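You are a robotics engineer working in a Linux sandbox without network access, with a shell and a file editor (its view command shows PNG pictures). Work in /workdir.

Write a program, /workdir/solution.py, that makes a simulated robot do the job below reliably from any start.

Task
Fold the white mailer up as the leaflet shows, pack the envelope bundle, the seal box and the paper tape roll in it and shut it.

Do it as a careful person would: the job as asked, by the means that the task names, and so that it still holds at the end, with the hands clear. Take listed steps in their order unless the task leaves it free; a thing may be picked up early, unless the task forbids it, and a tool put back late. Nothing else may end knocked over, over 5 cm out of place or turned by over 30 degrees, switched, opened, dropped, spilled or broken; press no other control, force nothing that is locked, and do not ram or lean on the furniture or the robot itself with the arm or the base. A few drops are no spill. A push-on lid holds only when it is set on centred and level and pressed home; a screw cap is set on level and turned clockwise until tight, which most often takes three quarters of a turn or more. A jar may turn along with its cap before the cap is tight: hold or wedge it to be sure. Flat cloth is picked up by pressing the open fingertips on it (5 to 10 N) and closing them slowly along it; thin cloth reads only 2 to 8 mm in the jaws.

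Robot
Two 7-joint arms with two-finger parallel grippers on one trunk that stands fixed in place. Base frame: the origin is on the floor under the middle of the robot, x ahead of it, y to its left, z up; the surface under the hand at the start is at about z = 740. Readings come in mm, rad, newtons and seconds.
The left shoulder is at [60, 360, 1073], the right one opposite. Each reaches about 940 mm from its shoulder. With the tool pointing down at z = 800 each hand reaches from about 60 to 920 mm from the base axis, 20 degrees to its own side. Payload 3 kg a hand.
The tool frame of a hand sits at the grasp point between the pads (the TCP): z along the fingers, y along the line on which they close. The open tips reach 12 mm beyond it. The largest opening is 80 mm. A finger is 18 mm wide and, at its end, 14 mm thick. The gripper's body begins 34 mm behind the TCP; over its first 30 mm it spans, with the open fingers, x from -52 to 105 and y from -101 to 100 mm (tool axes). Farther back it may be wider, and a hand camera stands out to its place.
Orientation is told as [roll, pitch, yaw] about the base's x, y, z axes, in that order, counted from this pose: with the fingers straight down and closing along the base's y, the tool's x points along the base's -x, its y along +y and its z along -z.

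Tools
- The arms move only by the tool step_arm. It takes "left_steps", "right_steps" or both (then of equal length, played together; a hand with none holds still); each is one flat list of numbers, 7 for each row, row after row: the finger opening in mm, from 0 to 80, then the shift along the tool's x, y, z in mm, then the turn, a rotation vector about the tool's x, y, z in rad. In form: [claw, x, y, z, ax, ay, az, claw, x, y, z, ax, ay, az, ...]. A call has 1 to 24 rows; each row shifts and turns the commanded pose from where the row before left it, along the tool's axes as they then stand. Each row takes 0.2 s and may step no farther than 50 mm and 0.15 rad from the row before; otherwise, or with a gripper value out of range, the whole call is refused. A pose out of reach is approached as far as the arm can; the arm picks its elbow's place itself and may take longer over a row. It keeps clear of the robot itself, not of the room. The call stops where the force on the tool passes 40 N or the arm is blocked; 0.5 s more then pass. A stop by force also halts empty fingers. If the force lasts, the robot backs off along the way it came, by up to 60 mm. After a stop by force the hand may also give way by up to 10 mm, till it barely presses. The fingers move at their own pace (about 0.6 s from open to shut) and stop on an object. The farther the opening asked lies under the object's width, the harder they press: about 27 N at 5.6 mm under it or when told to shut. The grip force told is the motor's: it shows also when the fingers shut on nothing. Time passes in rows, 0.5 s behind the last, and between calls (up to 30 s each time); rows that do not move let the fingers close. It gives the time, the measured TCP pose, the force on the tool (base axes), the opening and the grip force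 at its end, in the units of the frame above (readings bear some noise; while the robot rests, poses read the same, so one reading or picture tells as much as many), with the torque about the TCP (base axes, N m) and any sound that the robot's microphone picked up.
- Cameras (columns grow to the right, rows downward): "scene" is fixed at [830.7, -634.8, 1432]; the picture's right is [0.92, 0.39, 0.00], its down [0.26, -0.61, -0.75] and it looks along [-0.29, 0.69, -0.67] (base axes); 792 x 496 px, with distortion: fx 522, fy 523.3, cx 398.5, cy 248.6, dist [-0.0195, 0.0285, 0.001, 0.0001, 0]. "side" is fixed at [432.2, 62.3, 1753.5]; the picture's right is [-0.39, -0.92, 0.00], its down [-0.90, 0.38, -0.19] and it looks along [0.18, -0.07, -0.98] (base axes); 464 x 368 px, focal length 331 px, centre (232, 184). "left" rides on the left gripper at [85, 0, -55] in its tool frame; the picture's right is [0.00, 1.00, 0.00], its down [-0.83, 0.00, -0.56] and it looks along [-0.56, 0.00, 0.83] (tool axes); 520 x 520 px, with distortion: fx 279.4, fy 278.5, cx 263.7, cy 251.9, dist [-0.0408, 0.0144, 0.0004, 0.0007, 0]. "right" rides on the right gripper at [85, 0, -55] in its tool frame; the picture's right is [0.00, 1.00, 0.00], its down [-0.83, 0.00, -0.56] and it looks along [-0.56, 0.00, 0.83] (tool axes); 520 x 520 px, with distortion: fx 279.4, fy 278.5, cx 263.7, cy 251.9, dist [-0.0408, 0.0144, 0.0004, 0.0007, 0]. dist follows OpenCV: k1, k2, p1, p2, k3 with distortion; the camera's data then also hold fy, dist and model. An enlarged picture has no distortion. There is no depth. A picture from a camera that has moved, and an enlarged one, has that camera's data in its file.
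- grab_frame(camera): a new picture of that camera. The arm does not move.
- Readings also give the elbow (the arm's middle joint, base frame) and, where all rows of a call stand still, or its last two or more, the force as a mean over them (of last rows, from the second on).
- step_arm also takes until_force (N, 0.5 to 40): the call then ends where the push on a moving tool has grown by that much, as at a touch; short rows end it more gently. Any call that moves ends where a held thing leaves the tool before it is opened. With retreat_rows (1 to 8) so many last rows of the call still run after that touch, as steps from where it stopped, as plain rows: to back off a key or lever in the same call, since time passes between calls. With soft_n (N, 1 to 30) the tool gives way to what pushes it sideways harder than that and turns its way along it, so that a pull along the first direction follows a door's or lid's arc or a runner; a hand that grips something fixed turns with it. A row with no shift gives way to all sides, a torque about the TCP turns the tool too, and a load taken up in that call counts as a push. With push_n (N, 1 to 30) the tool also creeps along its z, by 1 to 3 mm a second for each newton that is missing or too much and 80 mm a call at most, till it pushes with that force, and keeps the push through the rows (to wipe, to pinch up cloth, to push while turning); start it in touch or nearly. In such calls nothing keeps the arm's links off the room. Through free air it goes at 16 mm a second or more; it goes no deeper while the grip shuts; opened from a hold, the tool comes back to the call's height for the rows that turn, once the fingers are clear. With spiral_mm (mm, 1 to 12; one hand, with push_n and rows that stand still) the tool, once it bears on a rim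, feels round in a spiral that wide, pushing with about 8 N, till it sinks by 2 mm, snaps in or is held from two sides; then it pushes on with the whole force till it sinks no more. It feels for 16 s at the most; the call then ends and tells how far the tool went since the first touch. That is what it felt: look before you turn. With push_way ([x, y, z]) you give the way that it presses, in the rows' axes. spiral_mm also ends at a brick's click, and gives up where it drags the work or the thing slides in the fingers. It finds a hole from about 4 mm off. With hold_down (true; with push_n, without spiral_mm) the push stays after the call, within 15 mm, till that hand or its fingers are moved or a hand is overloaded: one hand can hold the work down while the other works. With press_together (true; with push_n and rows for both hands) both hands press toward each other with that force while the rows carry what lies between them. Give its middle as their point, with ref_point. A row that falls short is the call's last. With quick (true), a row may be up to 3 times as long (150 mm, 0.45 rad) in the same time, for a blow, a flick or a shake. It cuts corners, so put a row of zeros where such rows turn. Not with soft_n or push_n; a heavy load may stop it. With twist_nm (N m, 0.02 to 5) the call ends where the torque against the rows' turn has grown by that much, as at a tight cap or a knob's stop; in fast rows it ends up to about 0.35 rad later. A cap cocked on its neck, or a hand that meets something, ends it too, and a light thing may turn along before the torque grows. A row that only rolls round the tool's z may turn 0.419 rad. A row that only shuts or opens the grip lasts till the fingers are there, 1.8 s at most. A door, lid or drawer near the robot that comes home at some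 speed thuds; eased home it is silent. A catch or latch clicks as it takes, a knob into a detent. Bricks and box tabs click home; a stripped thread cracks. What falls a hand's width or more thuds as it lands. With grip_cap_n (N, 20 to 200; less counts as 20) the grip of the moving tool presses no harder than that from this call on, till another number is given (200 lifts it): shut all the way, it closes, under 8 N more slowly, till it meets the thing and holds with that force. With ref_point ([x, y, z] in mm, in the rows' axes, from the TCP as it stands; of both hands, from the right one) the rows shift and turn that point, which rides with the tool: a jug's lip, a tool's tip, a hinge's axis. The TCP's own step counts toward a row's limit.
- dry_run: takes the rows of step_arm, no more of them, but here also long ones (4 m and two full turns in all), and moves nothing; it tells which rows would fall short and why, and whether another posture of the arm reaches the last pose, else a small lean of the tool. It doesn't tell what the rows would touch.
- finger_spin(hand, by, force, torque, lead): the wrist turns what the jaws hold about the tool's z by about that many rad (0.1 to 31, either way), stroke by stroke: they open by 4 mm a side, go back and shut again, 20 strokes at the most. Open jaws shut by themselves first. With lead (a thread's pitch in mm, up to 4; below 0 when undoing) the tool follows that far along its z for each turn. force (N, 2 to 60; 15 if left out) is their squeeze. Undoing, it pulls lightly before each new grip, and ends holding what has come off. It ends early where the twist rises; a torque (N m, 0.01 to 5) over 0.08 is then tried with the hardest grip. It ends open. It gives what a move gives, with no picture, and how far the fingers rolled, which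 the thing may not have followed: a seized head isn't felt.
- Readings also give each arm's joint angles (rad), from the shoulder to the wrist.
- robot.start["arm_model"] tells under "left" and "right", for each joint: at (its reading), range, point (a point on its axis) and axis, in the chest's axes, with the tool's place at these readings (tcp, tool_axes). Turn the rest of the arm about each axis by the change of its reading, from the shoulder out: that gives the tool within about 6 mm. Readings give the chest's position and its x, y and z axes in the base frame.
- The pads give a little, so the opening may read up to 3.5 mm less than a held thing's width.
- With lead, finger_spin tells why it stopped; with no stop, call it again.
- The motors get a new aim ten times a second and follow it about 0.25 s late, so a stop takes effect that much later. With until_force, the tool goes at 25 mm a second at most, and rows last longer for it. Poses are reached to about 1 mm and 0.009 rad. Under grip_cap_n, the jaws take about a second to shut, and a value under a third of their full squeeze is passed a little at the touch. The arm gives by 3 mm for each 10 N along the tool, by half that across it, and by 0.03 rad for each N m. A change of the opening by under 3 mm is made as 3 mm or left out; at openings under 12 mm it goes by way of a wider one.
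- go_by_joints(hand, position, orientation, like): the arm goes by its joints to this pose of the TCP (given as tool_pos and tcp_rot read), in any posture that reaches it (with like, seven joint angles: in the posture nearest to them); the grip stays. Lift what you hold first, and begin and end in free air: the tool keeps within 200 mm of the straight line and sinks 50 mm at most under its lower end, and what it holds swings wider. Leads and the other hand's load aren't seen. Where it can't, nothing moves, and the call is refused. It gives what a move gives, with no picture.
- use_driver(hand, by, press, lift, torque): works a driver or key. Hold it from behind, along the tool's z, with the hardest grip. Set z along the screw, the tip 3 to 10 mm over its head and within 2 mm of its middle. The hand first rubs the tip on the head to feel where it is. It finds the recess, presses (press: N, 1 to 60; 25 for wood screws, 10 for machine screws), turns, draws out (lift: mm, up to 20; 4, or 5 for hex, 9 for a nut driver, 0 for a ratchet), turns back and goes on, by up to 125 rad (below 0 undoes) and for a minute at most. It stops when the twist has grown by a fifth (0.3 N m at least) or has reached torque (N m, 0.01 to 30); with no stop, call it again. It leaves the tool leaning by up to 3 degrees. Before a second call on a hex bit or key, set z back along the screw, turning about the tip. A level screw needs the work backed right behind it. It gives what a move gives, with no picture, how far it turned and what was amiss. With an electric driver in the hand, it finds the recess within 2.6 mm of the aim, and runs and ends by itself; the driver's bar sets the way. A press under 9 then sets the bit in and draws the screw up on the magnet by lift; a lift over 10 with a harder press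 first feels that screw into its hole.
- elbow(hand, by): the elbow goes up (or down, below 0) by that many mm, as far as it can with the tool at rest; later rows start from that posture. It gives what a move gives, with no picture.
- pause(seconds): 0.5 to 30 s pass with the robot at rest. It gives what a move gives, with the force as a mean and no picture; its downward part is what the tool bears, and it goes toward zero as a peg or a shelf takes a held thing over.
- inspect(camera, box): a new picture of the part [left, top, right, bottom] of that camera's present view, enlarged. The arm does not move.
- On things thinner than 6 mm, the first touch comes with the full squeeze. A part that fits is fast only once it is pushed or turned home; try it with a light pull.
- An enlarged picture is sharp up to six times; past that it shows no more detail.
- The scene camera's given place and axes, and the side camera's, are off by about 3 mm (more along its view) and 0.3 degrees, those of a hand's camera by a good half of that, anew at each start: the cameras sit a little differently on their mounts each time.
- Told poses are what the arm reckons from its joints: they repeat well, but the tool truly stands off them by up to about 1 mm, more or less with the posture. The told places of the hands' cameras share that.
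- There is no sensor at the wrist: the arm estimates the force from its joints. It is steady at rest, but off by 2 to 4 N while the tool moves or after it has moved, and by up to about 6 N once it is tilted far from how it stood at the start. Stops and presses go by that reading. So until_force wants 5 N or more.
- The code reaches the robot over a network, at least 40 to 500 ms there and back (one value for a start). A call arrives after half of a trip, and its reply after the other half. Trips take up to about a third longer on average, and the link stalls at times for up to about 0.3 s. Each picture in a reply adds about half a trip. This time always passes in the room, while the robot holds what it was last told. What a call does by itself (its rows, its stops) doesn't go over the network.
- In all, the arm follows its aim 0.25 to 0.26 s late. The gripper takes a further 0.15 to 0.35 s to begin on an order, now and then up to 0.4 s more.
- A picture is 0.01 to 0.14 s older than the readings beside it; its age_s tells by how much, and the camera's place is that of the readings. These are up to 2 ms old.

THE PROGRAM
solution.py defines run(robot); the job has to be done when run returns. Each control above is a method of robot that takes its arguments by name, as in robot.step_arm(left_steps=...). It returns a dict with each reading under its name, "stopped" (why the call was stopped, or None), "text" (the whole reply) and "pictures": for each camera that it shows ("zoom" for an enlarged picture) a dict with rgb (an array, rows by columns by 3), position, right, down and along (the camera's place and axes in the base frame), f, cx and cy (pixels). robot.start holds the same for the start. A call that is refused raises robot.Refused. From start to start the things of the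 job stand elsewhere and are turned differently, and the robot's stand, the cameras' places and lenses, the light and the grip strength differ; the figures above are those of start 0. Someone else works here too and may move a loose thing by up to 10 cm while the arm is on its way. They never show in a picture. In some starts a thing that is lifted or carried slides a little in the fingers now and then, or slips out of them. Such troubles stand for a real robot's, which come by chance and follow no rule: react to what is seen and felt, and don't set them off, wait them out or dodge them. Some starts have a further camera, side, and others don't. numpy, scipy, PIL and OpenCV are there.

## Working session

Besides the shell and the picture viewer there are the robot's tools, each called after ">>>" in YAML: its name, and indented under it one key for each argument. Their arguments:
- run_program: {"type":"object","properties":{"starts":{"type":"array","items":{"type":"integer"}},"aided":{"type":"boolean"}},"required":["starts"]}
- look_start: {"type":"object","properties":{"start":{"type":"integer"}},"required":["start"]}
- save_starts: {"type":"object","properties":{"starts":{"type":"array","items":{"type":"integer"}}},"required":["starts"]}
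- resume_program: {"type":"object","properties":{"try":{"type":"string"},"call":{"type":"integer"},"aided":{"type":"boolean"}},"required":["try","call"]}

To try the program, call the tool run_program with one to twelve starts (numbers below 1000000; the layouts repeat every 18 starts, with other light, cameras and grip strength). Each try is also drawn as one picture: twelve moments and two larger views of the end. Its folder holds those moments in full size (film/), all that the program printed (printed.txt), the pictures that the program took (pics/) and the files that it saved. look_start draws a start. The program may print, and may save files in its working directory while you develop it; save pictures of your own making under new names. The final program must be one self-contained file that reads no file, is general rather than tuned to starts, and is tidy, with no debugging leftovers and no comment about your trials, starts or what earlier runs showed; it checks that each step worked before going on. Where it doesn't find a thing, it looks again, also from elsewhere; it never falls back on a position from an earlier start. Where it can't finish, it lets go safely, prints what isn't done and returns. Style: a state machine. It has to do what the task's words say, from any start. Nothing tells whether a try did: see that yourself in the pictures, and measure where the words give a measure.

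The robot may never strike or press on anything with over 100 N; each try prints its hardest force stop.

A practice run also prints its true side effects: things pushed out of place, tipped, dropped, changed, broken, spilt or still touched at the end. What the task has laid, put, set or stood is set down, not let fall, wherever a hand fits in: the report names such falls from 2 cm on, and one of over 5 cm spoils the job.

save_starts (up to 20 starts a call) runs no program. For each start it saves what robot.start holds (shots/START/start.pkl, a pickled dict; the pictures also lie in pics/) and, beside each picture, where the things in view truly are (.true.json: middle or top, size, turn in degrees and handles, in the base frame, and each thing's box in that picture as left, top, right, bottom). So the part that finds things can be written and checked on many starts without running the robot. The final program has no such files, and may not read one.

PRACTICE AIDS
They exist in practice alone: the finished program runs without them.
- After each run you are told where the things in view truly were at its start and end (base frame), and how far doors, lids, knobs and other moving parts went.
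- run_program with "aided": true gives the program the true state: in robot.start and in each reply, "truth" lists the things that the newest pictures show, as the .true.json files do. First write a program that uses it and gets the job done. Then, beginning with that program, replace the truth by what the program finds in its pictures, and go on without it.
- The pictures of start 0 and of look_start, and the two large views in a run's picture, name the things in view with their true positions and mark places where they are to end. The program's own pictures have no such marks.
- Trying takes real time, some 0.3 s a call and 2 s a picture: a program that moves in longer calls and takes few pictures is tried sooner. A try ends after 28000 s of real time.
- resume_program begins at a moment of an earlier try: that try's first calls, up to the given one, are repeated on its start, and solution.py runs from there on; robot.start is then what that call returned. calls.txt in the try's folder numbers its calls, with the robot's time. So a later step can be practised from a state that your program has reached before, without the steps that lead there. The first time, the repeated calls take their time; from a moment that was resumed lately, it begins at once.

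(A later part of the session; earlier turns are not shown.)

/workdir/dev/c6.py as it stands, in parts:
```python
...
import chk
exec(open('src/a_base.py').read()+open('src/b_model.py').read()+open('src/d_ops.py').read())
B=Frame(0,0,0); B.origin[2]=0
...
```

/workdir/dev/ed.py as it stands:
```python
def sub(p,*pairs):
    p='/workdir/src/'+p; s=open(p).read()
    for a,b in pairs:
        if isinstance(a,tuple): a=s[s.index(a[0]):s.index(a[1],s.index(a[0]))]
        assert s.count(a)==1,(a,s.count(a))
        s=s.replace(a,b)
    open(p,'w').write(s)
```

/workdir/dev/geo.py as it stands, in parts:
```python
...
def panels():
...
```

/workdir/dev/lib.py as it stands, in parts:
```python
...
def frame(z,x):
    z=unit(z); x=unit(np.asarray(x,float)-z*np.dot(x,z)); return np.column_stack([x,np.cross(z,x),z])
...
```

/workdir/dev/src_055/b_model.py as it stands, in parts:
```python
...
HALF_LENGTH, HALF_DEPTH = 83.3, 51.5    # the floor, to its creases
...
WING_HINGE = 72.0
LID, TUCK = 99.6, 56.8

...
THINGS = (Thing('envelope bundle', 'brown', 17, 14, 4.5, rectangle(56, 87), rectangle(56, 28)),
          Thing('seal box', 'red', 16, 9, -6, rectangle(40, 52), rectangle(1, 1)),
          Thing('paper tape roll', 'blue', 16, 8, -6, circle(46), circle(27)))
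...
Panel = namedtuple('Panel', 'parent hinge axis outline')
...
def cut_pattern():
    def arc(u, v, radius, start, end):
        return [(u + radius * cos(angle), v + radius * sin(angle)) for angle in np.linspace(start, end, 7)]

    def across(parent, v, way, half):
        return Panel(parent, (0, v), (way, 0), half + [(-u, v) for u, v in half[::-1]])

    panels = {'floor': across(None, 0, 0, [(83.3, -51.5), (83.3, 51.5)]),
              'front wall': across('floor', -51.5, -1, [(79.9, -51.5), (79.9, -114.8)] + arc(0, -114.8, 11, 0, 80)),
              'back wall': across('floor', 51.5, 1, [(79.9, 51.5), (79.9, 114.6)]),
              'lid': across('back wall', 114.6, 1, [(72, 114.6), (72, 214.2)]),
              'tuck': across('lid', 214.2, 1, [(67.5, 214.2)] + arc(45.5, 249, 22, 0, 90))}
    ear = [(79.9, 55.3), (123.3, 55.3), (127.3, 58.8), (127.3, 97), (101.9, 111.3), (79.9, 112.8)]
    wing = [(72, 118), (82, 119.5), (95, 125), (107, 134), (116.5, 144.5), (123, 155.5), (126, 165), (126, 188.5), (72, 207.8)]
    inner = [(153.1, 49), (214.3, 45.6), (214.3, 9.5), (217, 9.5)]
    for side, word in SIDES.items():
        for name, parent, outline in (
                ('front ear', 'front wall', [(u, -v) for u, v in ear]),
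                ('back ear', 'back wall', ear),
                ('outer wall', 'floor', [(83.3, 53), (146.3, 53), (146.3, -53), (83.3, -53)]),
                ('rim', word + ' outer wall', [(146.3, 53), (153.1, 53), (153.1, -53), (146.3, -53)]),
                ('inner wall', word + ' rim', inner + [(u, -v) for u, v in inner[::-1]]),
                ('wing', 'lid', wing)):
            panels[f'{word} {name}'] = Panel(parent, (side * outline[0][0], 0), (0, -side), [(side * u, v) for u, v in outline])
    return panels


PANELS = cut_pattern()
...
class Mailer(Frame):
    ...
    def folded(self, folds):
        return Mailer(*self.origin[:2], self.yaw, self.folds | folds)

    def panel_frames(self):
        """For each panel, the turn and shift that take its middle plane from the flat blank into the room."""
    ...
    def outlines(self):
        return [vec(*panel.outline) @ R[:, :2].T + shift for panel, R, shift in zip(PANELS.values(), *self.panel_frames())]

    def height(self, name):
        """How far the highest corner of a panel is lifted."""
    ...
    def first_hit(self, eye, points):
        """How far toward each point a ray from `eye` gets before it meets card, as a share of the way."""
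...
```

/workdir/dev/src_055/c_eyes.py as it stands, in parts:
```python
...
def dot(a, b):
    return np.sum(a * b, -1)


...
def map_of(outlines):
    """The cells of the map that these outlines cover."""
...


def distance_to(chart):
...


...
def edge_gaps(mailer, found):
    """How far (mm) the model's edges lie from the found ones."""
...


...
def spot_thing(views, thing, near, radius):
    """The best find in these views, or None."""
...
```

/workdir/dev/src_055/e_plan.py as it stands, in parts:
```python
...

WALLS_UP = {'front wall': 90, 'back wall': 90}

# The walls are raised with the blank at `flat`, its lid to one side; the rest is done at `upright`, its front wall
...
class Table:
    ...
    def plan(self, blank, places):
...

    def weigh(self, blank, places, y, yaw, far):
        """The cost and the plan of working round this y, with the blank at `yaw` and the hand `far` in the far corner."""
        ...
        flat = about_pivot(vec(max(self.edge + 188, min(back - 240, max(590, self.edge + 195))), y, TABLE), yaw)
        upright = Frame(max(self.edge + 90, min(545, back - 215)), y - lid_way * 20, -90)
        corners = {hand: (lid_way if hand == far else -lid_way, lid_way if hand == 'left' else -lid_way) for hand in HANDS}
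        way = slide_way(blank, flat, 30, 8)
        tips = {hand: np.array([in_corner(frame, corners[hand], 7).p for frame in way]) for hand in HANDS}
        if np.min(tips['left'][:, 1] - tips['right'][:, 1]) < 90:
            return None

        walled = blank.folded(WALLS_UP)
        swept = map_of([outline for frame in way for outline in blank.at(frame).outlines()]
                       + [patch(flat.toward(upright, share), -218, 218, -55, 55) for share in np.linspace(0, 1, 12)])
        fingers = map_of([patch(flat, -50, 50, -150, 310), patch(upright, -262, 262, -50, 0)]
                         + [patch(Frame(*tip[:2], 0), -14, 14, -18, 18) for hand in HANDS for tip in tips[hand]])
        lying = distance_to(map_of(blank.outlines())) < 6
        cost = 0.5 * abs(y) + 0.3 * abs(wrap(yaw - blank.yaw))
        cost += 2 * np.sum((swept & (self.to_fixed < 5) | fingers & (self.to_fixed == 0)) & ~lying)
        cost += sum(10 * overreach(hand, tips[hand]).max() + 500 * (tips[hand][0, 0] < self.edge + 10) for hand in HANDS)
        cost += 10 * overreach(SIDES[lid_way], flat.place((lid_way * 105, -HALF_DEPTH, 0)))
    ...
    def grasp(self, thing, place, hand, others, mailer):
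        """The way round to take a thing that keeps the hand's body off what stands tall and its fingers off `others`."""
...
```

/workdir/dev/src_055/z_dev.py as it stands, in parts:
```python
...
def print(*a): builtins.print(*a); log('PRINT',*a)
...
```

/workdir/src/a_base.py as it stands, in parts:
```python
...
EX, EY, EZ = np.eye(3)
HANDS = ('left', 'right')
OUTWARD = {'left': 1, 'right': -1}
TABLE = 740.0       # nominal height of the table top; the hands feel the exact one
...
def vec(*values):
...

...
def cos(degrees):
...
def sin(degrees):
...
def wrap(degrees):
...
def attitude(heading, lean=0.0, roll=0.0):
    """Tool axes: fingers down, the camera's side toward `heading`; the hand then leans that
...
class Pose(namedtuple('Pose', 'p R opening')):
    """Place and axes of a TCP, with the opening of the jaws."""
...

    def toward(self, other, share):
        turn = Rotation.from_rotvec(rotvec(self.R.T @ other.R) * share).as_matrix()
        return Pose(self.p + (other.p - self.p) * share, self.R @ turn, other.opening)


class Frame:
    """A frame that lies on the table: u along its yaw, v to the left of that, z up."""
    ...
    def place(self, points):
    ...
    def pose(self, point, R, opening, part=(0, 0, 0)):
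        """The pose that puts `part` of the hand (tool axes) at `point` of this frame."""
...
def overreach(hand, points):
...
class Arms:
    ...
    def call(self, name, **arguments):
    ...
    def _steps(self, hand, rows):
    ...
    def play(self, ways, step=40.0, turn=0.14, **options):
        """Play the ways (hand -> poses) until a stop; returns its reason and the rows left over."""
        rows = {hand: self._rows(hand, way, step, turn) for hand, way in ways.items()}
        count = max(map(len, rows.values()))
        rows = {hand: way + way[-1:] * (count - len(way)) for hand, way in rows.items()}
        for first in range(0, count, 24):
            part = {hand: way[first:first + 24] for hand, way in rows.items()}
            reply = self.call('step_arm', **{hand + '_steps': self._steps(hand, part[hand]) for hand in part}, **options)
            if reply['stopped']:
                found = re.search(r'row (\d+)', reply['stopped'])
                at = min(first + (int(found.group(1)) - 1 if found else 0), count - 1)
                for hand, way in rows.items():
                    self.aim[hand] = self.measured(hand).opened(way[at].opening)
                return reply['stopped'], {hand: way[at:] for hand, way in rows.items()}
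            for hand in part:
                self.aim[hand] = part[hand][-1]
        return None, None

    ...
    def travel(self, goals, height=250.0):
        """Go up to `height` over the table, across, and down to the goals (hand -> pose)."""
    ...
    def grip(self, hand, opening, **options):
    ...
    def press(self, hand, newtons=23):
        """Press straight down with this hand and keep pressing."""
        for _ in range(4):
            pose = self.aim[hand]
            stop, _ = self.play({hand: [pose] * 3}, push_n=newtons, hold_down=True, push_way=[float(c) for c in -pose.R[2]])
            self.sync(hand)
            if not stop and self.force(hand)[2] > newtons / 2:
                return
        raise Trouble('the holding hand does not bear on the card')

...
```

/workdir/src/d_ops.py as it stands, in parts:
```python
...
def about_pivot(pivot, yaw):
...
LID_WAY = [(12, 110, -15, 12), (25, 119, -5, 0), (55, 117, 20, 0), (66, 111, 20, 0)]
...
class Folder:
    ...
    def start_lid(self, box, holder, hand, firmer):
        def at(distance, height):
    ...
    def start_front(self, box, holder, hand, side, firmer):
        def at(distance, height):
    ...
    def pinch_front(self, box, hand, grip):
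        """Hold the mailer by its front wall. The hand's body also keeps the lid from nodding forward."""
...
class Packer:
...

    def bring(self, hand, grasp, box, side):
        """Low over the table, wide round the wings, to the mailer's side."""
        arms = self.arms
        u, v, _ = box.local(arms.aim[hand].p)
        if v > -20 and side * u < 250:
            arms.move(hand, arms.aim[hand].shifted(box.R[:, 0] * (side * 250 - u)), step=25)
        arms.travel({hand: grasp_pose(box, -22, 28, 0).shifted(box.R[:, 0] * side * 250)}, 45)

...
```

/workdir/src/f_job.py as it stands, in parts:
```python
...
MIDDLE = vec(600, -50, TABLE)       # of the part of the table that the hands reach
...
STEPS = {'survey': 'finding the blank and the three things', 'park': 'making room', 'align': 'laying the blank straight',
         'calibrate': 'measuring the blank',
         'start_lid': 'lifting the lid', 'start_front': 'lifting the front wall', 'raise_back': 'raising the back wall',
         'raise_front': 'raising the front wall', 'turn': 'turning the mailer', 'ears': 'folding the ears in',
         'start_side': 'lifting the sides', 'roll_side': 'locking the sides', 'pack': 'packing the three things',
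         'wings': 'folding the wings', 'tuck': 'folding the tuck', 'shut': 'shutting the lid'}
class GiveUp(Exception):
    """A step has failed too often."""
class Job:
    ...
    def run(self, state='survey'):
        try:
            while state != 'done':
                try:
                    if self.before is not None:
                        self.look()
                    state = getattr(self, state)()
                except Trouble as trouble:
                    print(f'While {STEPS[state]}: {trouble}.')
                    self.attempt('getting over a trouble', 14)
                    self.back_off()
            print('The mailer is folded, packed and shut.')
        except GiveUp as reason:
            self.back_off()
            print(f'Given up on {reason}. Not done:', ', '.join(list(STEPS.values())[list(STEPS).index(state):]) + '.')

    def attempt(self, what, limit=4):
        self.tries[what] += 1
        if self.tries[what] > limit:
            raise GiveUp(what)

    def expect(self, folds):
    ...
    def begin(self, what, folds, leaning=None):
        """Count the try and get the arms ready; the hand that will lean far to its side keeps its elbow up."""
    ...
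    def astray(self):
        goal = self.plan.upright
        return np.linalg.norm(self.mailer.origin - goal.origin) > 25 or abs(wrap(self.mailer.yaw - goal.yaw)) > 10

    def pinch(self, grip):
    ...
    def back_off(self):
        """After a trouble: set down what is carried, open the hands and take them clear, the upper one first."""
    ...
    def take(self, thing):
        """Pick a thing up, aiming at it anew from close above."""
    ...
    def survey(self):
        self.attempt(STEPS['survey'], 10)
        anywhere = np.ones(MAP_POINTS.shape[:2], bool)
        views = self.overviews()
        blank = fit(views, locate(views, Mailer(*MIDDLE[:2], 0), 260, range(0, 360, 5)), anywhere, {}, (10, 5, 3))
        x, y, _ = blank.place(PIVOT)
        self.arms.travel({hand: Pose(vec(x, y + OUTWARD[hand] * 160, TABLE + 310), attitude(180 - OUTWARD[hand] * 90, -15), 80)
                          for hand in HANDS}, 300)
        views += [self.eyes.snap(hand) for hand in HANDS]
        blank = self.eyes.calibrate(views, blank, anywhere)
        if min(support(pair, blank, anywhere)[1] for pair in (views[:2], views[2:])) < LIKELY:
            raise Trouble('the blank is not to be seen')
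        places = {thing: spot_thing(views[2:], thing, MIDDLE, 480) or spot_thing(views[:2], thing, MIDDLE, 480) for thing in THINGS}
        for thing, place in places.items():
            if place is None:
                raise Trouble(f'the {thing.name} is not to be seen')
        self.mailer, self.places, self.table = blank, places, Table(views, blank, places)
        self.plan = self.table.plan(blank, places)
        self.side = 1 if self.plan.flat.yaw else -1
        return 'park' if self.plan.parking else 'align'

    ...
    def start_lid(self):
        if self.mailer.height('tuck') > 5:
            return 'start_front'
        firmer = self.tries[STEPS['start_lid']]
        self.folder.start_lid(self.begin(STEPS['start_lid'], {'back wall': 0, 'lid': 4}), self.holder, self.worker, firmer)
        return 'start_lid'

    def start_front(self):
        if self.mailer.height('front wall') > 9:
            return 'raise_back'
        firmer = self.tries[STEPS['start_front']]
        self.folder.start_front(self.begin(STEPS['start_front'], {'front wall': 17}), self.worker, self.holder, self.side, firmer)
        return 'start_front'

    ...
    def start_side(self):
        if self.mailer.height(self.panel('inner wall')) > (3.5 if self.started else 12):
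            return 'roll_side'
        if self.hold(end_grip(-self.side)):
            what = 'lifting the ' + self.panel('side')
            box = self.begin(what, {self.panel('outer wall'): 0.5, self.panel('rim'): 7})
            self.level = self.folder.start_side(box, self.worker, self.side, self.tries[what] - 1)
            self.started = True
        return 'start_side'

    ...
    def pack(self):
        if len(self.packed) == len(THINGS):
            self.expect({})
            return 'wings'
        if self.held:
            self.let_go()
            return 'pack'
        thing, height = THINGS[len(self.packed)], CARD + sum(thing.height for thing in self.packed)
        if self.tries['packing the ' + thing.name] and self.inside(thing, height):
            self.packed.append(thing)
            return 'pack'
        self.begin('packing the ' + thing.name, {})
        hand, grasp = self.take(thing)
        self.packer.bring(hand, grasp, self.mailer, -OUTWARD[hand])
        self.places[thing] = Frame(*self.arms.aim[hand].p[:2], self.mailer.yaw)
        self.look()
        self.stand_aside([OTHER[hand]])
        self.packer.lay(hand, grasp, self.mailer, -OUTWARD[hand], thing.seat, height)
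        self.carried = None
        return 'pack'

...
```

```bash
cd /workdir && cat src/z_dev.py; cat dev/mk2.sh; cat dev/stats.py; ls; ls runs 2>/dev/null | tail -5
```

```text
# ======== DEV
import builtins, pickle, sys, zlib, base64, time
np.set_printoptions(precision=1,suppress=True,linewidth=200)
_log=open('log.txt','w'); _rec=open('rec.pkl','wb')
def log(*a): builtins.print(*a,file=_log,flush=True)
def print(*a): builtins.print(*a); log('PRINT',*a)
def rec(kind,**k): pickle.dump((kind,_N[0],k),_rec); _rec.flush()
_call=Arms.call; _N=[0]; _CAM={}; VERB=[True]; OVERRIDE=[False]; _TR={}; _FRESH={}; _POS={}; STOP_AT=[None]
def tname(n): return n.replace('white mailer ','').replace('tuck flap','tuck').replace('wall top','rim').replace('lid wing','wing')
def truth(r):
    return {tname(t['name']):t for t in r.get('truth',[]) or []}
def abbr(n): return ('G' if 'gusset' in n else '')+''.join(w[0] for w in n.split())
def tline(r):
    T=truth(r); m=T.get('white mailer')
    return f"{m and (m['centre'][:2],m['yaw'],m['tilt'])} "+' '.join(f"{abbr(n)}={t['now']:.0f}" for n,t in sorted(T.items()) if 'now' in t and abs(t['now'])>1.5)
def _dcall(self,name,**k):
    _N[0]+=1
    try: r=_call(self,name,**k)
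    except Trouble as e:
        log('REFUSED',e); raise
    T=truth(r); _TR.update(T); _FRESH.update(T)
    for n in ['white mailer']+[t.name for t in THINGS]:
        if n in T:
            c=vec(*T[n]['centre'],T[n]['yaw'],T[n]['tilt'])
            if n in _POS and n!='white mailer' and np.abs(c-_POS[n]).max()>2.5: log(f'   ~ {n} {c}')
            if n not in _POS or np.abs(c-_POS[n]).max()>2.5: _POS[n]=c
    if name=='go_by_joints': log(f"[{_N[0]}] {r['time_s']:.0f}s go_by_joints",k['hand'],vec(*k['like']),vec(*r[k['hand']+'_joint angles']),r['stopped'] or '')
    if 'left_tool_pos' in r and name in('step_arm','pause') and VERB[0]:
        f=sys._getframe(1); names=[]
        while f:
            if type(f.f_locals.get('self')).__name__ not in('Arms','NoneType') and f.f_code.co_name not in('<lambda>','<dictcomp>','<listcomp>'): names.append(f'{f.f_code.co_name}:{f.f_lineno}')
            f=f.f_back
        hs=[h for h in HANDS if h+'_steps' in k]
        rec('joints',at=names[0] if names else '',hs=hs,**{h:(r[h+'_joint angles'],r[h+'_elbow'],r[h+'_tool_pos'],r[h+'_tcp_rot']) for h in HANDS})
        log(f"[{_N[0]}] {r['time_s']:.0f}s {names[0] if names else ''} "+' '.join(f"{h[0].upper()}{vec(*r[h+'_tool_pos']).round().astype(int)}F{vec(*r[h+'_wrist_force']).round().astype(int)}o{r[h+'_opening']:.0f}" for h in hs),'|',tline(r),('STOP '+r['stopped'][:110]) if r['stopped'] and 'as much as was asked' not in r['stopped'] else '',[l for l in r['text'].split('\n') if 'click' in l or 'thud' in l or 'sound' in l] or '')
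    return r
Arms.call=_dcall
def mt(m): return (*map(float,m.origin[:2]),float(m.yaw),{k:float(v) for k,v in m.folds.items()})
def vt(v): return ({k:x for k,x in v.picture.items() if k!='rgb'},(v.picture['rgb'].shape,int(v.picture['rgb'].sum())),v.hand,{k:tuple(p) for k,p in v.hands.items()},v.green,v.err)
_vinit=View.__init__; _mount=View.mount
def _dv(self,picture,hand,hands,green): self.green=green; _vinit(self,picture,hand,hands,green)
def _dm(self,e): self.err=np.array(e); _mount(self,e)
View.__init__=_dv; View.mount=_dm
def tmailer(m):
    t=_FRESH.get('white mailer')
    if not t: return None
    return Mailer(*t['centre'][:2],t['yaw'],m.folds|{n:_FRESH[n]['now'] for n in PANELS if n in _FRESH and 'now' in _FRESH[n]})
def cmp(m):
    t=tmailer(m)
    if not t: return f'({m.origin[0]:.0f},{m.origin[1]:.0f},{m.yaw:.0f}) '+' '.join(f'{abbr(n)}={a:.0f}' for n,a in m.folds.items() if abs(a)>1.5)
    d=m.origin-t.origin
    return f'd=({d[0]:.1f},{d[1]:.1f},{wrap(m.yaw-t.yaw):.1f}) '+' '.join(f"{abbr(n)}={a:.0f}/{t.folds[n]:.0f}"+('!!' if abs(a-t.folds[n])>8 else '') for n,a in m.folds.items() if abs(a-t.folds[n])>2.5)
_track=track
def track(views,mailer,bare,changed):
    t0=time.process_time(); m=_track(views,mailer,bare,changed); t=tmailer(m)
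    log(f'  TRACK {[abbr(n) for n in changed]} share={support(views,m,bare)[1]:.2f} {time.process_time()-t0:.1f}s',cmp(m))
    rec('track',views=[vt(v) for v in views],prior=mt(mailer),changed=dict(changed),truth=t and mt(t),got=mt(m),seen=list(_FRESH))
    return t if OVERRIDE[0] and t else m
_confirm=Job.confirm
def _dconfirm(self,box,hands):
    _FRESH.clear(); views=[]; snap=self.eyes.snap
    self.eyes.snap=lambda *a: views.append(snap(*a)) or views[-1]
    try: _confirm(self,box,hands)
    except Trouble:
        t=tmailer(box)
        if not(OVERRIDE[0] and t and np.linalg.norm(t.origin-box.origin)<5): raise
        log('  (confirm overridden)')
    finally:
        del self.eyes.snap; t=tmailer(box)
        log(f'  CONFIRM share={support(views,box,self.table.bare,4)[1]:.2f}',cmp(box)); rec('confirm',views=[vt(v) for v in views],prior=mt(box),truth=t and mt(t))
Job.confirm=_dconfirm
_look=Job.look
def _dlook(self,*a):
    _FRESH.clear(); return _look(self,*a)
Job.look=_dlook
_spot=spot_thing
_lies=lies_in
def lies_in(view,thing,m,base):
    r=_lies(view,thing,m,base); t=_TR.get(thing.name); log('  INSIDE',thing.colour,r,t and (m.local(t['centre']),t['tilt'])); return r
def spot_thing(views,thing,near,radius,base=0):
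    p=_spot(views,thing,near,radius); t=_TR.get(thing.name)
    log(f'  SPOT {thing.colour} r={radius} base={base:.0f}',p and (p.origin[:2].round(1),round(float(p.yaw))),t and (t['centre'],t['yaw'],t['tilt']))
    rec('spot',views=[vt(v) for v in views],thing=thing.name,near=near,radius=radius,base=base,truth=t)
    return p
_flush=lies_flush
def lies_flush(views,m,bare):
    r=_flush(views,m,bare); log('  FLUSH',r,cmp(m),_TR.get('lid',{}).get('now')); return r
def _wrap_state(name):
    f=getattr(Job,name)
    def g(self):
        if name==STOP_AT[0]: raise SystemExit
        d={k:v for k,v in self.__dict__.items() if k not in('arms','eyes','folder','packer','table','mailer','plan','places','packed','carried','views')}
        fr=lambda f:(*map(float,f.origin[:2]),float(f.yaw))
        if self.table:
            d['_']=dict(mailer=mt(self.mailer),plan=(fr(self.plan.flat),fr(self.plan.upright),self.plan.corners,{t.name:fr(p) for t,p in self.plan.parking.items()}),places={t.name:fr(p) for t,p in self.places.items()},packed=len(self.packed),table=zlib.compress(pickle.dumps({k:(np.uint8(np.minimum(v,255)) if k.startswith('to_') else v) for k,v in self.table.__dict__.items()})),errors=self.eyes.errors,green=self.eyes.green,aim={h:tuple(p) for h,p in self.arms.aim.items()})
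        rec('state',name=name,job=d); log(f'STATE {name} @{_N[0]} side={self.side} held={self.held} t={self.arms.reply["time_s"]:.0f}')
        r=f(self)
        if name=='calibrate': log('  CALIB',cmp(self.mailer),*self.eyes.errors.values())
        if name=='survey': log('  SURVEY',cmp(self.mailer),'flat',fr(self.plan.flat),'up',fr(self.plan.upright),self.plan.corners,{t.colour:fr(p) for t,p in self.plan.parking.items()})
        return r
    setattr(Job,name,g)
for _n in STEPS: _wrap_state(_n)
def restore(job,blob,n):
    d=pickle.loads(base64.b64decode(blob)); e=d.pop('_'); job.__dict__.update(d); by={t.name:t for t in THINGS}; _N[0]=n
    job.mailer=Mailer(*e['mailer']); p=e['plan']; job.plan=Plan(Frame(*p[0]),Frame(*p[1]),p[2],{by[k]:Frame(*v) for k,v in p[3].items()})
    job.places={by[k]:Frame(*v) for k,v in e['places'].items()}; job.packed=list(THINGS[:e['packed']])
    job.table=Table.__new__(Table); job.table.__dict__.update({k:(np.float32(v) if k.startswith('to_') else v) for k,v in pickle.loads(zlib.decompress(e['table'])).items()})
    job.eyes.errors,job.eyes.green=e['errors'],e['green']; job.arms.aim={h:Pose(*p) for h,p in e['aim'].items()}
def look(A,p,w=130,cam='scene'):
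    c=_CAM.get(cam) or A.call('grab_frame',camera=cam)['pictures'][cam]; _CAM[cam]=c; d=np.asarray(p)-c['position']; z=d@c['along']
    u,v=c['cx']+c['f']*d@c['right']/z,c['cy']+c['f']*d@c['down']/z; k=c['f']*w/z
    return A.call('inspect',camera=cam,box=[u-k,v-k*.63,u+k,v+k*.63])
#!/bin/sh
cd /workdir; cat src/[a-y]_*.py src/z_dev.py "$@" > solution.py; python3 -c "import ast;ast.parse(open('/workdir/solution.py').read())"
import re,sys,glob,numpy as np
for d in sorted(glob.glob(f'/workdir/runs/{sys.argv[1]}*')):
    L=open(d+'/log.txt').read().split('\n')
    tr=[(float(m[1]),*map(float,m[2].split(','))) for l in L if (m:=re.search(r'TRACK .* share=([\d.]+) .*d=\(([^)]*)\)',l))]
    cf=[float(m[1]) for l in L if (m:=re.search(r'CONFIRM share=([\d.]+)',l))]
    tr=np.array(tr).reshape(-1,4)
    print(d.split('/')[-1],len(tr),'share min %.2f'%tr[:,0].min(),'dxy p90 %.1f max %.1f'%(np.percentile(np.hypot(tr[:,1],tr[:,2]),90),np.hypot(tr[:,1],tr[:,2]).max()),'yaw max %.1f'%abs(tr[:,3]).max(),'confirm min %.2f'%min(cf))
    last=None
    for l in L:
        if '!!' in l and 'TRACK' in l: print('    ',l[:150])
        if l.startswith('PRINT While') or 'Given' in l or ('SPOT' in l and 'None' in l): print('    ',l[:150])
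        m=re.search(r'^\[(\d+)\] \S+ (\S+) .*\| \(\[([-\d.]+), ([-\d.]+)\], ([-\d.]+)',l)
        if m:
            p=np.array([float(m[i]) for i in (3,4,5)])
            if last is not None and (np.hypot(*(p-last)[:2])>6 or abs((p[2]-last[2]+180)%360-180)>4) and not re.match('slide|carry',m[2]): print('     move',m[1],m[2],last,p)
            last=p
dev
pics
runs
shots
solution.py
src
start0
summ.py
055_start135
055_start137
055_start139
055_start140
056_start140
```

```bash
cd /workdir && cp -r src dev/src_056 && cat dev/ed.py && awk 'length>120 {print FILENAME": "FNR": "length}' src/[a-y]_*.py | wc -l
```

```text
def sub(p,*pairs):
    p='/workdir/src/'+p; s=open(p).read()
    for a,b in pairs:
        if isinstance(a,tuple): a=s[s.index(a[0]):s.index(a[1],s.index(a[0]))]
        assert s.count(a)==1,(a,s.count(a))
        s=s.replace(a,b)
    open(p,'w').write(s)
36
```

```bash
cd /workdir && cat > /tmp/e.py <<'EOF'
exec(open('/workdir/dev/ed.py').read())
sub('a_base.py',
("""            reply = self.call('step_arm', **{hand + '_steps': self._steps(hand, part[hand]) for hand in part}, **options)
""","""            steps = {hand + '_steps': self._steps(hand, way) for hand, way in part.items()}
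            reply = self.call('step_arm', **steps, **options)
"""),
("""            stop, _ = self.play({hand: [pose] * 3}, push_n=newtons, hold_down=True, push_way=[float(c) for c in -pose.R[2]])
""","""            stop, _ = self.play({hand: [pose] * 3}, push_n=newtons, hold_down=True, push_way=(-pose.R[2]).tolist())
"""))
sub('b_model.py',
("""    wing = [(72, 118), (82, 119.5), (95, 125), (107, 134), (116.5, 144.5), (123, 155.5), (126, 165), (126, 188.5), (72, 207.8)]
""","""    wing = [(72, 118), (82, 119.5), (95, 125), (107, 134), (116.5, 144.5), (123, 155.5), (126, 165), (126, 188.5),
            (72, 207.8)]
"""),
("""            panels[f'{word} {name}'] = Panel(parent, (side * outline[0][0], 0), (0, -side), [(side * u, v) for u, v in outline])
""","""            outline = [(side * u, v) for u, v in outline]
            panels[f'{word} {name}'] = Panel(parent, (outline[0][0], 0), (0, -side), outline)
"""),
("""        return [vec(*panel.outline) @ R[:, :2].T + shift for panel, R, shift in zip(PANELS.values(), *self.panel_frames())]
""","""        return [vec(*panel.outline) @ R[:, :2].T + shift
                for panel, R, shift in zip(PANELS.values(), *self.panel_frames())]
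"""))
EOF
python3 /tmp/e.py; awk 'length>120 {print FILENAME": "FNR": "$0}' src/[a-y]_*.py
```

```text
src/c_eyes.py: 43:     boxes += [((x0, -y1, z0), (x1, -y0, z1)) for (x0, y0, z0), (x1, y1, z1) in boxes] + [((-24, -105, -60), (24, 105, -30))]
src/c_eyes.py: 45:         boxes += [((-36, -105, -116), (36, 105, -50)), ((-56, -26, -90), (112, 26, -44)), ((-60, -60, -330), (60, 60, -110))]
src/c_eyes.py: 54:         self.colours = (cv2.GaussianBlur(picture['rgb'].astype(np.float32), (0, 0), 0.7) + 6) / (green + 6).astype(np.float32)
src/c_eyes.py: 168:     return np.concatenate([dot((place[e.samples] + normal[e.samples] * e.lift[:, None] - e.view.eye) @ e.view.axes, e.planes)
src/c_eyes.py: 203:     slack = {name: 15 if name in before else 2 for name, angle in mailer.folds.items() if name in before or abs(angle) > 2}
src/c_eyes.py: 243:         points = np.vstack([place - 6 * outward, outside[np.isinf(mailer.first_hit(view.eye, outside))]]) - mailer.origin
src/c_eyes.py: 252:                     row, column = (half + 0.5 + vec([cos(turn), -sin(turn)], [sin(turn), cos(turn)]) @ points[number, :2] / cell).astype(int)
src/c_eyes.py: 286:     offsets = np.column_stack([(row - peak[1]) * cell, (column - peak[2]) * cell, wrap(2 * (np.take(yaws, turn) - yaws[peak[0]])) / 2])
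src/c_eyes.py: 351:             picture = self.arms.call('inspect', camera=hand, box=[int(c) for c in np.concatenate(corners)])['pictures']['zoom']
src/c_eyes.py: 364:             return np.concatenate([edge_gaps(blank.at(Frame(*x[:3])), found), x[3:] / np.tile(np.repeat([4, 0.4], 3), 2)])
src/d_ops.py: 30:     return ([about_pivot(pivot, box.yaw) for pivot in np.linspace(start, end, 2 + int(np.linalg.norm(end - start) / step))]
src/d_ops.py: 265:             return at(HALF_LENGTH + radius * cos(angle), max(level, radius * sin(angle) - 9), np.interp(angle, (64, 90), (0, 80)))
src/d_ops.py: 395:         stations = [(lid, tuck - 20, roll, 80), (lid, 90, roll, 40)] + [(max(lid, to), *rest) for to, *rest in LID_WAY if to > lid - 12]
src/e_plan.py: 44:         options = [self.weigh(blank, places, y, yaw, far) for y in range(-200, 201, 20) for yaw in (0, 180) for far in HANDS]
src/e_plan.py: 48:         """The cost and the plan of working round this y, with the blank at `yaw` and the hand `far` in the far corner."""
src/e_plan.py: 52:         corners = {hand: (lid_way if hand == far else -lid_way, lid_way if hand == 'left' else -lid_way) for hand in HANDS}
src/e_plan.py: 66:         cost += sum(10 * overreach(hand, tips[hand]).max() + 500 * (tips[hand][0, 0] < self.edge + 10) for hand in HANDS)
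src/e_plan.py: 87:                 self.to_back[::3, ::3] - 75, points[..., 0] - self.edge - radius - 6, -overreach(hand, points + 30 * EX),
src/e_plan.py: 96:         """The way round to take a thing that keeps the hand's body off what stands tall and its fingers off `others`."""
src/e_plan.py: 98:         to_tall = np.minimum(self.to_back, distance_to(map_of(o for o in mailer.outlines() if o[:, 2].max() > TABLE + 30)) + 5)
src/e_plan.py: 102:             body = frame.place([(u, v - thing.reach, 0) for u, v in ((-101, 0), (-60, 0), (60, 0), (101, 0), (0, -108), (0, 35))])
src/f_job.py: 9: STEPS = {'survey': 'finding the blank and the three things', 'park': 'making room', 'align': 'laying the blank straight',
src/f_job.py: 142:         self.arms.travel({hand: Pose(vec(x, OUTWARD[hand] * y - 35, TABLE + 380), attitude(180), 80) for hand in HANDS}, 300)
src/f_job.py: 177:             self.folder.pinch_front(self.begin(f'holding the front wall {grip[0]} mm from its middle', {}), self.holder, grip)
src/f_job.py: 210:         self.arms.travel({hand: Pose(vec(450, y + OUTWARD[hand] * 330, TABLE + 290), attitude(180 - OUTWARD[hand] * 30), 80)
src/f_job.py: 251:             if seen and np.linalg.norm(seen.origin - aimed.frame.origin) < 12 and abs(wrap(grasp.frame.yaw - aimed.frame.yaw)) < 35:
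src/f_job.py: 265:         self.arms.travel({hand: Pose(vec(x, y + OUTWARD[hand] * 160, TABLE + 310), attitude(180 - OUTWARD[hand] * 90, -15), 80)
src/f_job.py: 271:         places = {thing: spot_thing(views[2:], thing, MIDDLE, 480) or spot_thing(views[:2], thing, MIDDLE, 480) for thing in THINGS}
src/f_job.py: 316:         self.folder.start_lid(self.begin(STEPS['start_lid'], {'back wall': 0, 'lid': 4}), self.holder, self.worker, firmer)
src/f_job.py: 323:         self.folder.start_front(self.begin(STEPS['start_front'], {'front wall': 17}), self.worker, self.holder, self.side, firmer)
src/f_job.py: 384:         self.mailer = self.mailer.folded(dict.fromkeys(['back wall', 'front wall', self.panel('back ear'), self.panel('front ear')], 89))
```

```bash
cd /workdir && cat > /tmp/e.py <<'EOF'
exec(open('/workdir/dev/ed.py').read())
sub('c_eyes.py',
("""    boxes += [((x0, -y1, z0), (x1, -y0, z1)) for (x0, y0, z0), (x1, y1, z1) in boxes] + [((-24, -105, -60), (24, 105, -30))]
""","""    boxes += [((x0, -y1, z0), (x1, -y0, z1)) for (x0, y0, z0), (x1, y1, z1) in boxes]
    boxes += [((-24, -105, -60), (24, 105, -30))]
"""),
("""        boxes += [((-36, -105, -116), (36, 105, -50)), ((-56, -26, -90), (112, 26, -44)), ((-60, -60, -330), (60, 60, -110))]
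""","""        boxes += [((-36, -105, -116), (36, 105, -50)), ((-56, -26, -90), (112, 26, -44)),
                  ((-60, -60, -330), (60, 60, -110))]
"""),
("""        self.colours = (cv2.GaussianBlur(picture['rgb'].astype(np.float32), (0, 0), 0.7) + 6) / (green + 6).astype(np.float32)
""","""        self.colours = (cv2.GaussianBlur(np.float32(picture['rgb']), (0, 0), 0.7) + 6) / np.float32(green + 6)
"""),
("""    return np.concatenate([dot((place[e.samples] + normal[e.samples] * e.lift[:, None] - e.view.eye) @ e.view.axes, e.planes)
                           for e in found])
""","""    points = [place[e.samples] + normal[e.samples] * e.lift[:, None] for e in found]
    return np.concatenate([dot((on_model - e.view.eye) @ e.view.axes, e.planes) for e, on_model in zip(found, points)])
"""),
("""    slack = {name: 15 if name in before else 2 for name, angle in mailer.folds.items() if name in before or abs(angle) > 2}
""","""    slack = {name: 15 if name in before else 2
             for name, angle in mailer.folds.items() if name in before or abs(angle) > 2}
"""),
("""        points = np.vstack([place - 6 * outward, outside[np.isinf(mailer.first_hit(view.eye, outside))]]) - mailer.origin
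""","""        outside = outside[np.isinf(mailer.first_hit(view.eye, outside))]
        points = np.vstack([place - 6 * outward, outside]) - mailer.origin
"""),
("""                    row, column = (half + 0.5 + vec([cos(turn), -sin(turn)], [sin(turn), cos(turn)]) @ points[number, :2] / cell).astype(int)
""","""                    turned = vec([cos(turn), -sin(turn)], [sin(turn), cos(turn)]) @ points[number, :2]
                    row, column = (half + 0.5 + turned / cell).astype(int)
"""),
("""    offsets = np.column_stack([(row - peak[1]) * cell, (column - peak[2]) * cell, wrap(2 * (np.take(yaws, turn) - yaws[peak[0]])) / 2])
""","""    offsets = np.column_stack([(row - peak[1]) * cell, (column - peak[2]) * cell,
                               wrap(2 * (np.take(yaws, turn) - yaws[peak[0]])) / 2])
"""),
("""            picture = self.arms.call('inspect', camera=hand, box=[int(c) for c in np.concatenate(corners)])['pictures']['zoom']
""","""            box = np.concatenate(corners).astype(int).tolist()
            picture = self.arms.call('inspect', camera=hand, box=box)['pictures']['zoom']
"""),
("""            return np.concatenate([edge_gaps(blank.at(Frame(*x[:3])), found), x[3:] / np.tile(np.repeat([4, 0.4], 3), 2)])

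""","""            return np.concatenate([edge_gaps(blank.at(Frame(*x[:3])), found), x[3:] / spread])

        spread = np.tile(np.repeat([4, 0.4], 3), 2)
"""))
sub('d_ops.py',
("""    return ([about_pivot(pivot, box.yaw) for pivot in np.linspace(start, end, 2 + int(np.linalg.norm(end - start) / step))]
""","""    pivots = np.linspace(start, end, 2 + int(np.linalg.norm(end - start) / step))
    return ([about_pivot(pivot, box.yaw) for pivot in pivots]
"""),
("""            return at(HALF_LENGTH + radius * cos(angle), max(level, radius * sin(angle) - 9), np.interp(angle, (64, 90), (0, 80)))
""","""            opening = np.interp(angle, (64, 90), (0, 80))
            return at(HALF_LENGTH + radius * cos(angle), max(level, radius * sin(angle) - 9), opening)
"""),
("""        stations = [(lid, tuck - 20, roll, 80), (lid, 90, roll, 40)] + [(max(lid, to), *rest) for to, *rest in LID_WAY if to > lid - 12]
""","""        stations = [(lid, tuck - 20, roll, 80), (lid, 90, roll, 40)]
        stations += [(max(lid, to), *rest) for to, *rest in LID_WAY if to > lid - 12]
"""))
sub('e_plan.py',
("""        options = [self.weigh(blank, places, y, yaw, far) for y in range(-200, 201, 20) for yaw in (0, 180) for far in HANDS]
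""","""        options = [self.weigh(blank, places, y, yaw, far)
                   for y in range(-200, 201, 20) for yaw in (0, 180) for far in HANDS]
"""),
('''"""The cost and the plan of working round this y, with the blank at `yaw` and the hand `far` in the far corner."""''',
 '''"""Cost and plan of working round this y, with the blank at `yaw` and the hand `far` in the far corner."""'''),
("""        corners = {hand: (lid_way if hand == far else -lid_way, lid_way if hand == 'left' else -lid_way) for hand in HANDS}
""","""        corners = {hand: (lid_way if hand == far else -lid_way, OUTWARD[hand] * lid_way) for hand in HANDS}
"""),
("""        cost += sum(10 * overreach(hand, tips[hand]).max() + 500 * (tips[hand][0, 0] < self.edge + 10) for hand in HANDS)
""","""        cost += sum(10 * overreach(hand, way).max() + 500 * (way[0, 0] < self.edge + 10) for hand, way in tips.items())
"""),
("""                self.to_back[::3, ::3] - 75, points[..., 0] - self.edge - radius - 6, -overreach(hand, points + 30 * EX),
                (points[..., 1] - middle) * np.sign(start[1] - middle) - 120]
""","""                self.to_back[::3, ::3] - 75, points[..., 0] - self.edge - radius - 6,
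                -overreach(hand, points + 30 * EX), (points[..., 1] - middle) * np.sign(start[1] - middle) - 120]
"""),
('''"""The way round to take a thing that keeps the hand's body off what stands tall and its fingers off `others`."""''',
 '''"""The way round to take a thing that keeps the hand off what stands tall and its fingers off `others`."""'''),
("""        to_tall = np.minimum(self.to_back, distance_to(map_of(o for o in mailer.outlines() if o[:, 2].max() > TABLE + 30)) + 5)
""","""        standing = [outline for outline in mailer.outlines() if outline[:, 2].max() > TABLE + 30]
        to_tall = np.minimum(self.to_back, distance_to(map_of(standing)) + 5)
"""),
("""            body = frame.place([(u, v - thing.reach, 0) for u, v in ((-101, 0), (-60, 0), (60, 0), (101, 0), (0, -108), (0, 35))])
""","""            body = frame.place([(u, v - thing.reach, 0) for u, v in HAND_BODY])
"""),
("""WALLS_UP = {'front wall': 90, 'back wall': 90}
""","""HAND_BODY = (-101, 0), (-60, 0), (60, 0), (101, 0), (0, -108), (0, 35)      # seen from above, round the fingers
"""),
("""        walled = blank.folded(WALLS_UP)
""",""))
sub('f_job.py',
("""STEPS = {'survey': 'finding the blank and the three things', 'park': 'making room', 'align': 'laying the blank straight',
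         'calibrate': 'measuring the blank',
""","""STEPS = {'survey': 'finding the blank and the three things', 'park': 'making room',
         'align': 'laying the blank straight', 'calibrate': 'measuring the blank',
"""),
("""        self.arms.travel({hand: Pose(vec(x, OUTWARD[hand] * y - 35, TABLE + 380), attitude(180), 80) for hand in HANDS}, 300)
""","""        self.arms.travel({hand: Pose(vec(x, way * y - 35, TABLE + 380), attitude(180), 80)
                          for hand, way in OUTWARD.items()}, 300)
"""),
("""            self.folder.pinch_front(self.begin(f'holding the front wall {grip[0]} mm from its middle', {}), self.holder, grip)
""","""            box = self.begin(f'holding the front wall {grip[0]} mm from its middle', {})
            self.folder.pinch_front(box, self.holder, grip)
"""),
("""        self.arms.travel({hand: Pose(vec(450, y + OUTWARD[hand] * 330, TABLE + 290), attitude(180 - OUTWARD[hand] * 30), 80)
                          for hand in hands})
""","""        self.arms.travel({hand: Pose(vec(450, y + way * 330, TABLE + 290), attitude(180 - way * 30), 80)
                          for hand, way in OUTWARD.items() if hand in hands})
"""),
("""            if seen and np.linalg.norm(seen.origin - aimed.frame.origin) < 12 and abs(wrap(grasp.frame.yaw - aimed.frame.yaw)) < 35:
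""","""            if seen and grasp.frame.near(aimed.frame, 12, 35):
"""),
("""        self.arms.travel({hand: Pose(vec(x, y + OUTWARD[hand] * 160, TABLE + 310), attitude(180 - OUTWARD[hand] * 90, -15), 80)
                          for hand in HANDS}, 300)
""","""        self.arms.travel({hand: Pose(vec(x, y + way * 160, TABLE + 310), attitude(180 - way * 90, -15), 80)
                          for hand, way in OUTWARD.items()}, 300)
"""),
("""        places = {thing: spot_thing(views[2:], thing, MIDDLE, 480) or spot_thing(views[:2], thing, MIDDLE, 480) for thing in THINGS}
""","""        places = {thing: spot_thing(views[2:], thing, MIDDLE, 480) or spot_thing(views[:2], thing, MIDDLE, 480)
                  for thing in THINGS}
"""),
("""        firmer = self.tries[STEPS['start_lid']]
        self.folder.start_lid(self.begin(STEPS['start_lid'], {'back wall': 0, 'lid': 4}), self.holder, self.worker, firmer)
""","""        box = self.begin(STEPS['start_lid'], {'back wall': 0, 'lid': 4})
        self.folder.start_lid(box, self.holder, self.worker, self.firmer(STEPS['start_lid']))
"""),
("""        firmer = self.tries[STEPS['start_front']]
        self.folder.start_front(self.begin(STEPS['start_front'], {'front wall': 17}), self.worker, self.holder, self.side, firmer)
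""","""        box = self.begin(STEPS['start_front'], {'front wall': 17})
        self.folder.start_front(box, self.worker, self.holder, self.side, self.firmer(STEPS['start_front']))
"""),
("self.side, self.tries[what] - 1)","self.side, self.firmer(what))"),
("""        self.mailer = self.mailer.folded(dict.fromkeys(['back wall', 'front wall', self.panel('back ear'), self.panel('front ear')], 89))
""","""        squared = ['back wall', 'front wall', self.panel('back ear'), self.panel('front ear')]
        self.mailer = self.mailer.folded(dict.fromkeys(squared, 89))
"""),
("""    def attempt(self, what, limit=4):
        self.tries[what] += 1
        if self.tries[what] > limit:
            raise GiveUp(what)
""","""    def attempt(self, what, limit=6):
        self.tries[what] += 1
        if self.tries[what] > limit:
            raise GiveUp(what)

    def firmer(self, what):
        \"\"\"By how many mm a fingertip presses deeper on a flap's edge after it has slipped off before.\"\"\"
        return min(self.tries[what] - 1, 3)
"""),
("""        goal = self.plan.upright
        return np.linalg.norm(self.mailer.origin - goal.origin) > 25 or abs(wrap(self.mailer.yaw - goal.yaw)) > 10
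""","""        return not self.mailer.near(self.plan.upright, 25, 10)
"""),
("""                    self.back_off()
            print('The mailer is folded""","""                    self.back_off()
                    if state in ('survey', 'align'):
                        state, self.before = 'survey', None
            print('The mailer is folded"""),
("""        self.plan = self.table.plan(blank, places)
""","""        self.plan, self.calibrated = self.table.plan(blank, places), False
"""))
sub('a_base.py',
("""    def toward(self, other, share):
        x, y, _ = self.origin""","""    def near(self, other, distance, turn):
        return np.linalg.norm(self.origin - other.origin) < distance and abs(wrap(self.yaw - other.yaw)) < turn

    def toward(self, other, share):
        x, y, _ = self.origin"""))
EOF
python3 /tmp/e.py; awk 'length>120 {print FILENAME": "FNR": "$0}' src/[a-y]_*.py; cat src/[a-y]_*.py > /tmp/s.py; python3 -m pyflakes /tmp/s.py 2>&1 | head; grep -n "WALLS_UP\|walled" src/*.py
```

```text
python3.13: No module named pyflakes
```

```bash
cd /workdir && cat > dev/lint.py <<'EOF'
import ast,builtins,sys,glob,collections
src=''.join(open(f).read() for f in sorted(glob.glob('/workdir/src/[a-y]_*.py')))
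t=ast.parse(src)
loads=collections.Counter(); attrs=collections.Counter(); stores=set(dir(builtins))
for n in ast.walk(t):
    if isinstance(n,ast.Name):
        if isinstance(n.ctx,ast.Load): loads[n.id]+=1
        else: stores.add(n.id)
    if isinstance(n,ast.Attribute) and isinstance(n.ctx,ast.Load): attrs[n.attr]+=1
    if isinstance(n,(ast.FunctionDef,ast.ClassDef)): stores.add(n.name)
    if isinstance(n,ast.arg): stores.add(n.arg)
    if isinstance(n,ast.alias): stores.add((n.asname or n.name))
    if isinstance(n,ast.ExceptHandler) and n.name: stores.add(n.name)
print('undefined',[k for k in loads if k not in stores])
print('unused',[k for k in stores if k not in dir(builtins) and not loads[k] and not attrs[k]])
for f in ast.walk(t):
    if isinstance(f,ast.FunctionDef):
        l={n.id for n in ast.walk(f) if isinstance(n,ast.Name) and isinstance(n.ctx,ast.Load)}
        s={n.id for n in ast.walk(f) if isinstance(n,ast.Name) and not isinstance(n.ctx,ast.Load)}|{a.arg for a in f.args.args}
        u=s-l-{'_','self'}
        if u: print(f.name,u)
EOF
python3 dev/lint.py; dev/mk2.sh
```

```text
undefined []
unused ['ears', 'survey', 'wings', 'park', 'pack', '_', 'align', 'TUCK']
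bring {'grasp'}
```

```bash
cd /workdir && cat > /tmp/e.py <<'EOF'
exec(open('/workdir/dev/ed.py').read())
sub('b_model.py',("LID, TUCK = 99.6, 56.8","LID = 99.6"))
sub('d_ops.py',("def bring(self, hand, grasp, box, side):","def bring(self, hand, box, side):"))
sub('f_job.py',("self.packer.bring(hand, grasp, self.mailer","self.packer.bring(hand, self.mailer"))
EOF
python3 /tmp/e.py; python3 dev/lint.py; dev/mk2.sh; python3 -c "
print([(s,s%18) for s in (158,176,200,201,202,203,204,205,207,208,209,211)])"; ls runs | sed 's/.*start//' | sort -n | uniq | tr '\n' ' '
```

```text
undefined []
unused ['wings', '_', 'ears', 'pack', 'park', 'align', 'survey']
[(158, 14), (176, 14), (200, 2), (201, 3), (202, 4), (203, 5), (204, 6), (205, 7), (207, 9), (208, 10), (209, 11), (211, 13)]
0 1 2 3 4 5 6 7 8 10 12 16 108 110 112 113 115 116 118 120 127 129 132 134 135 137 138 139 140 141 142 143 
```

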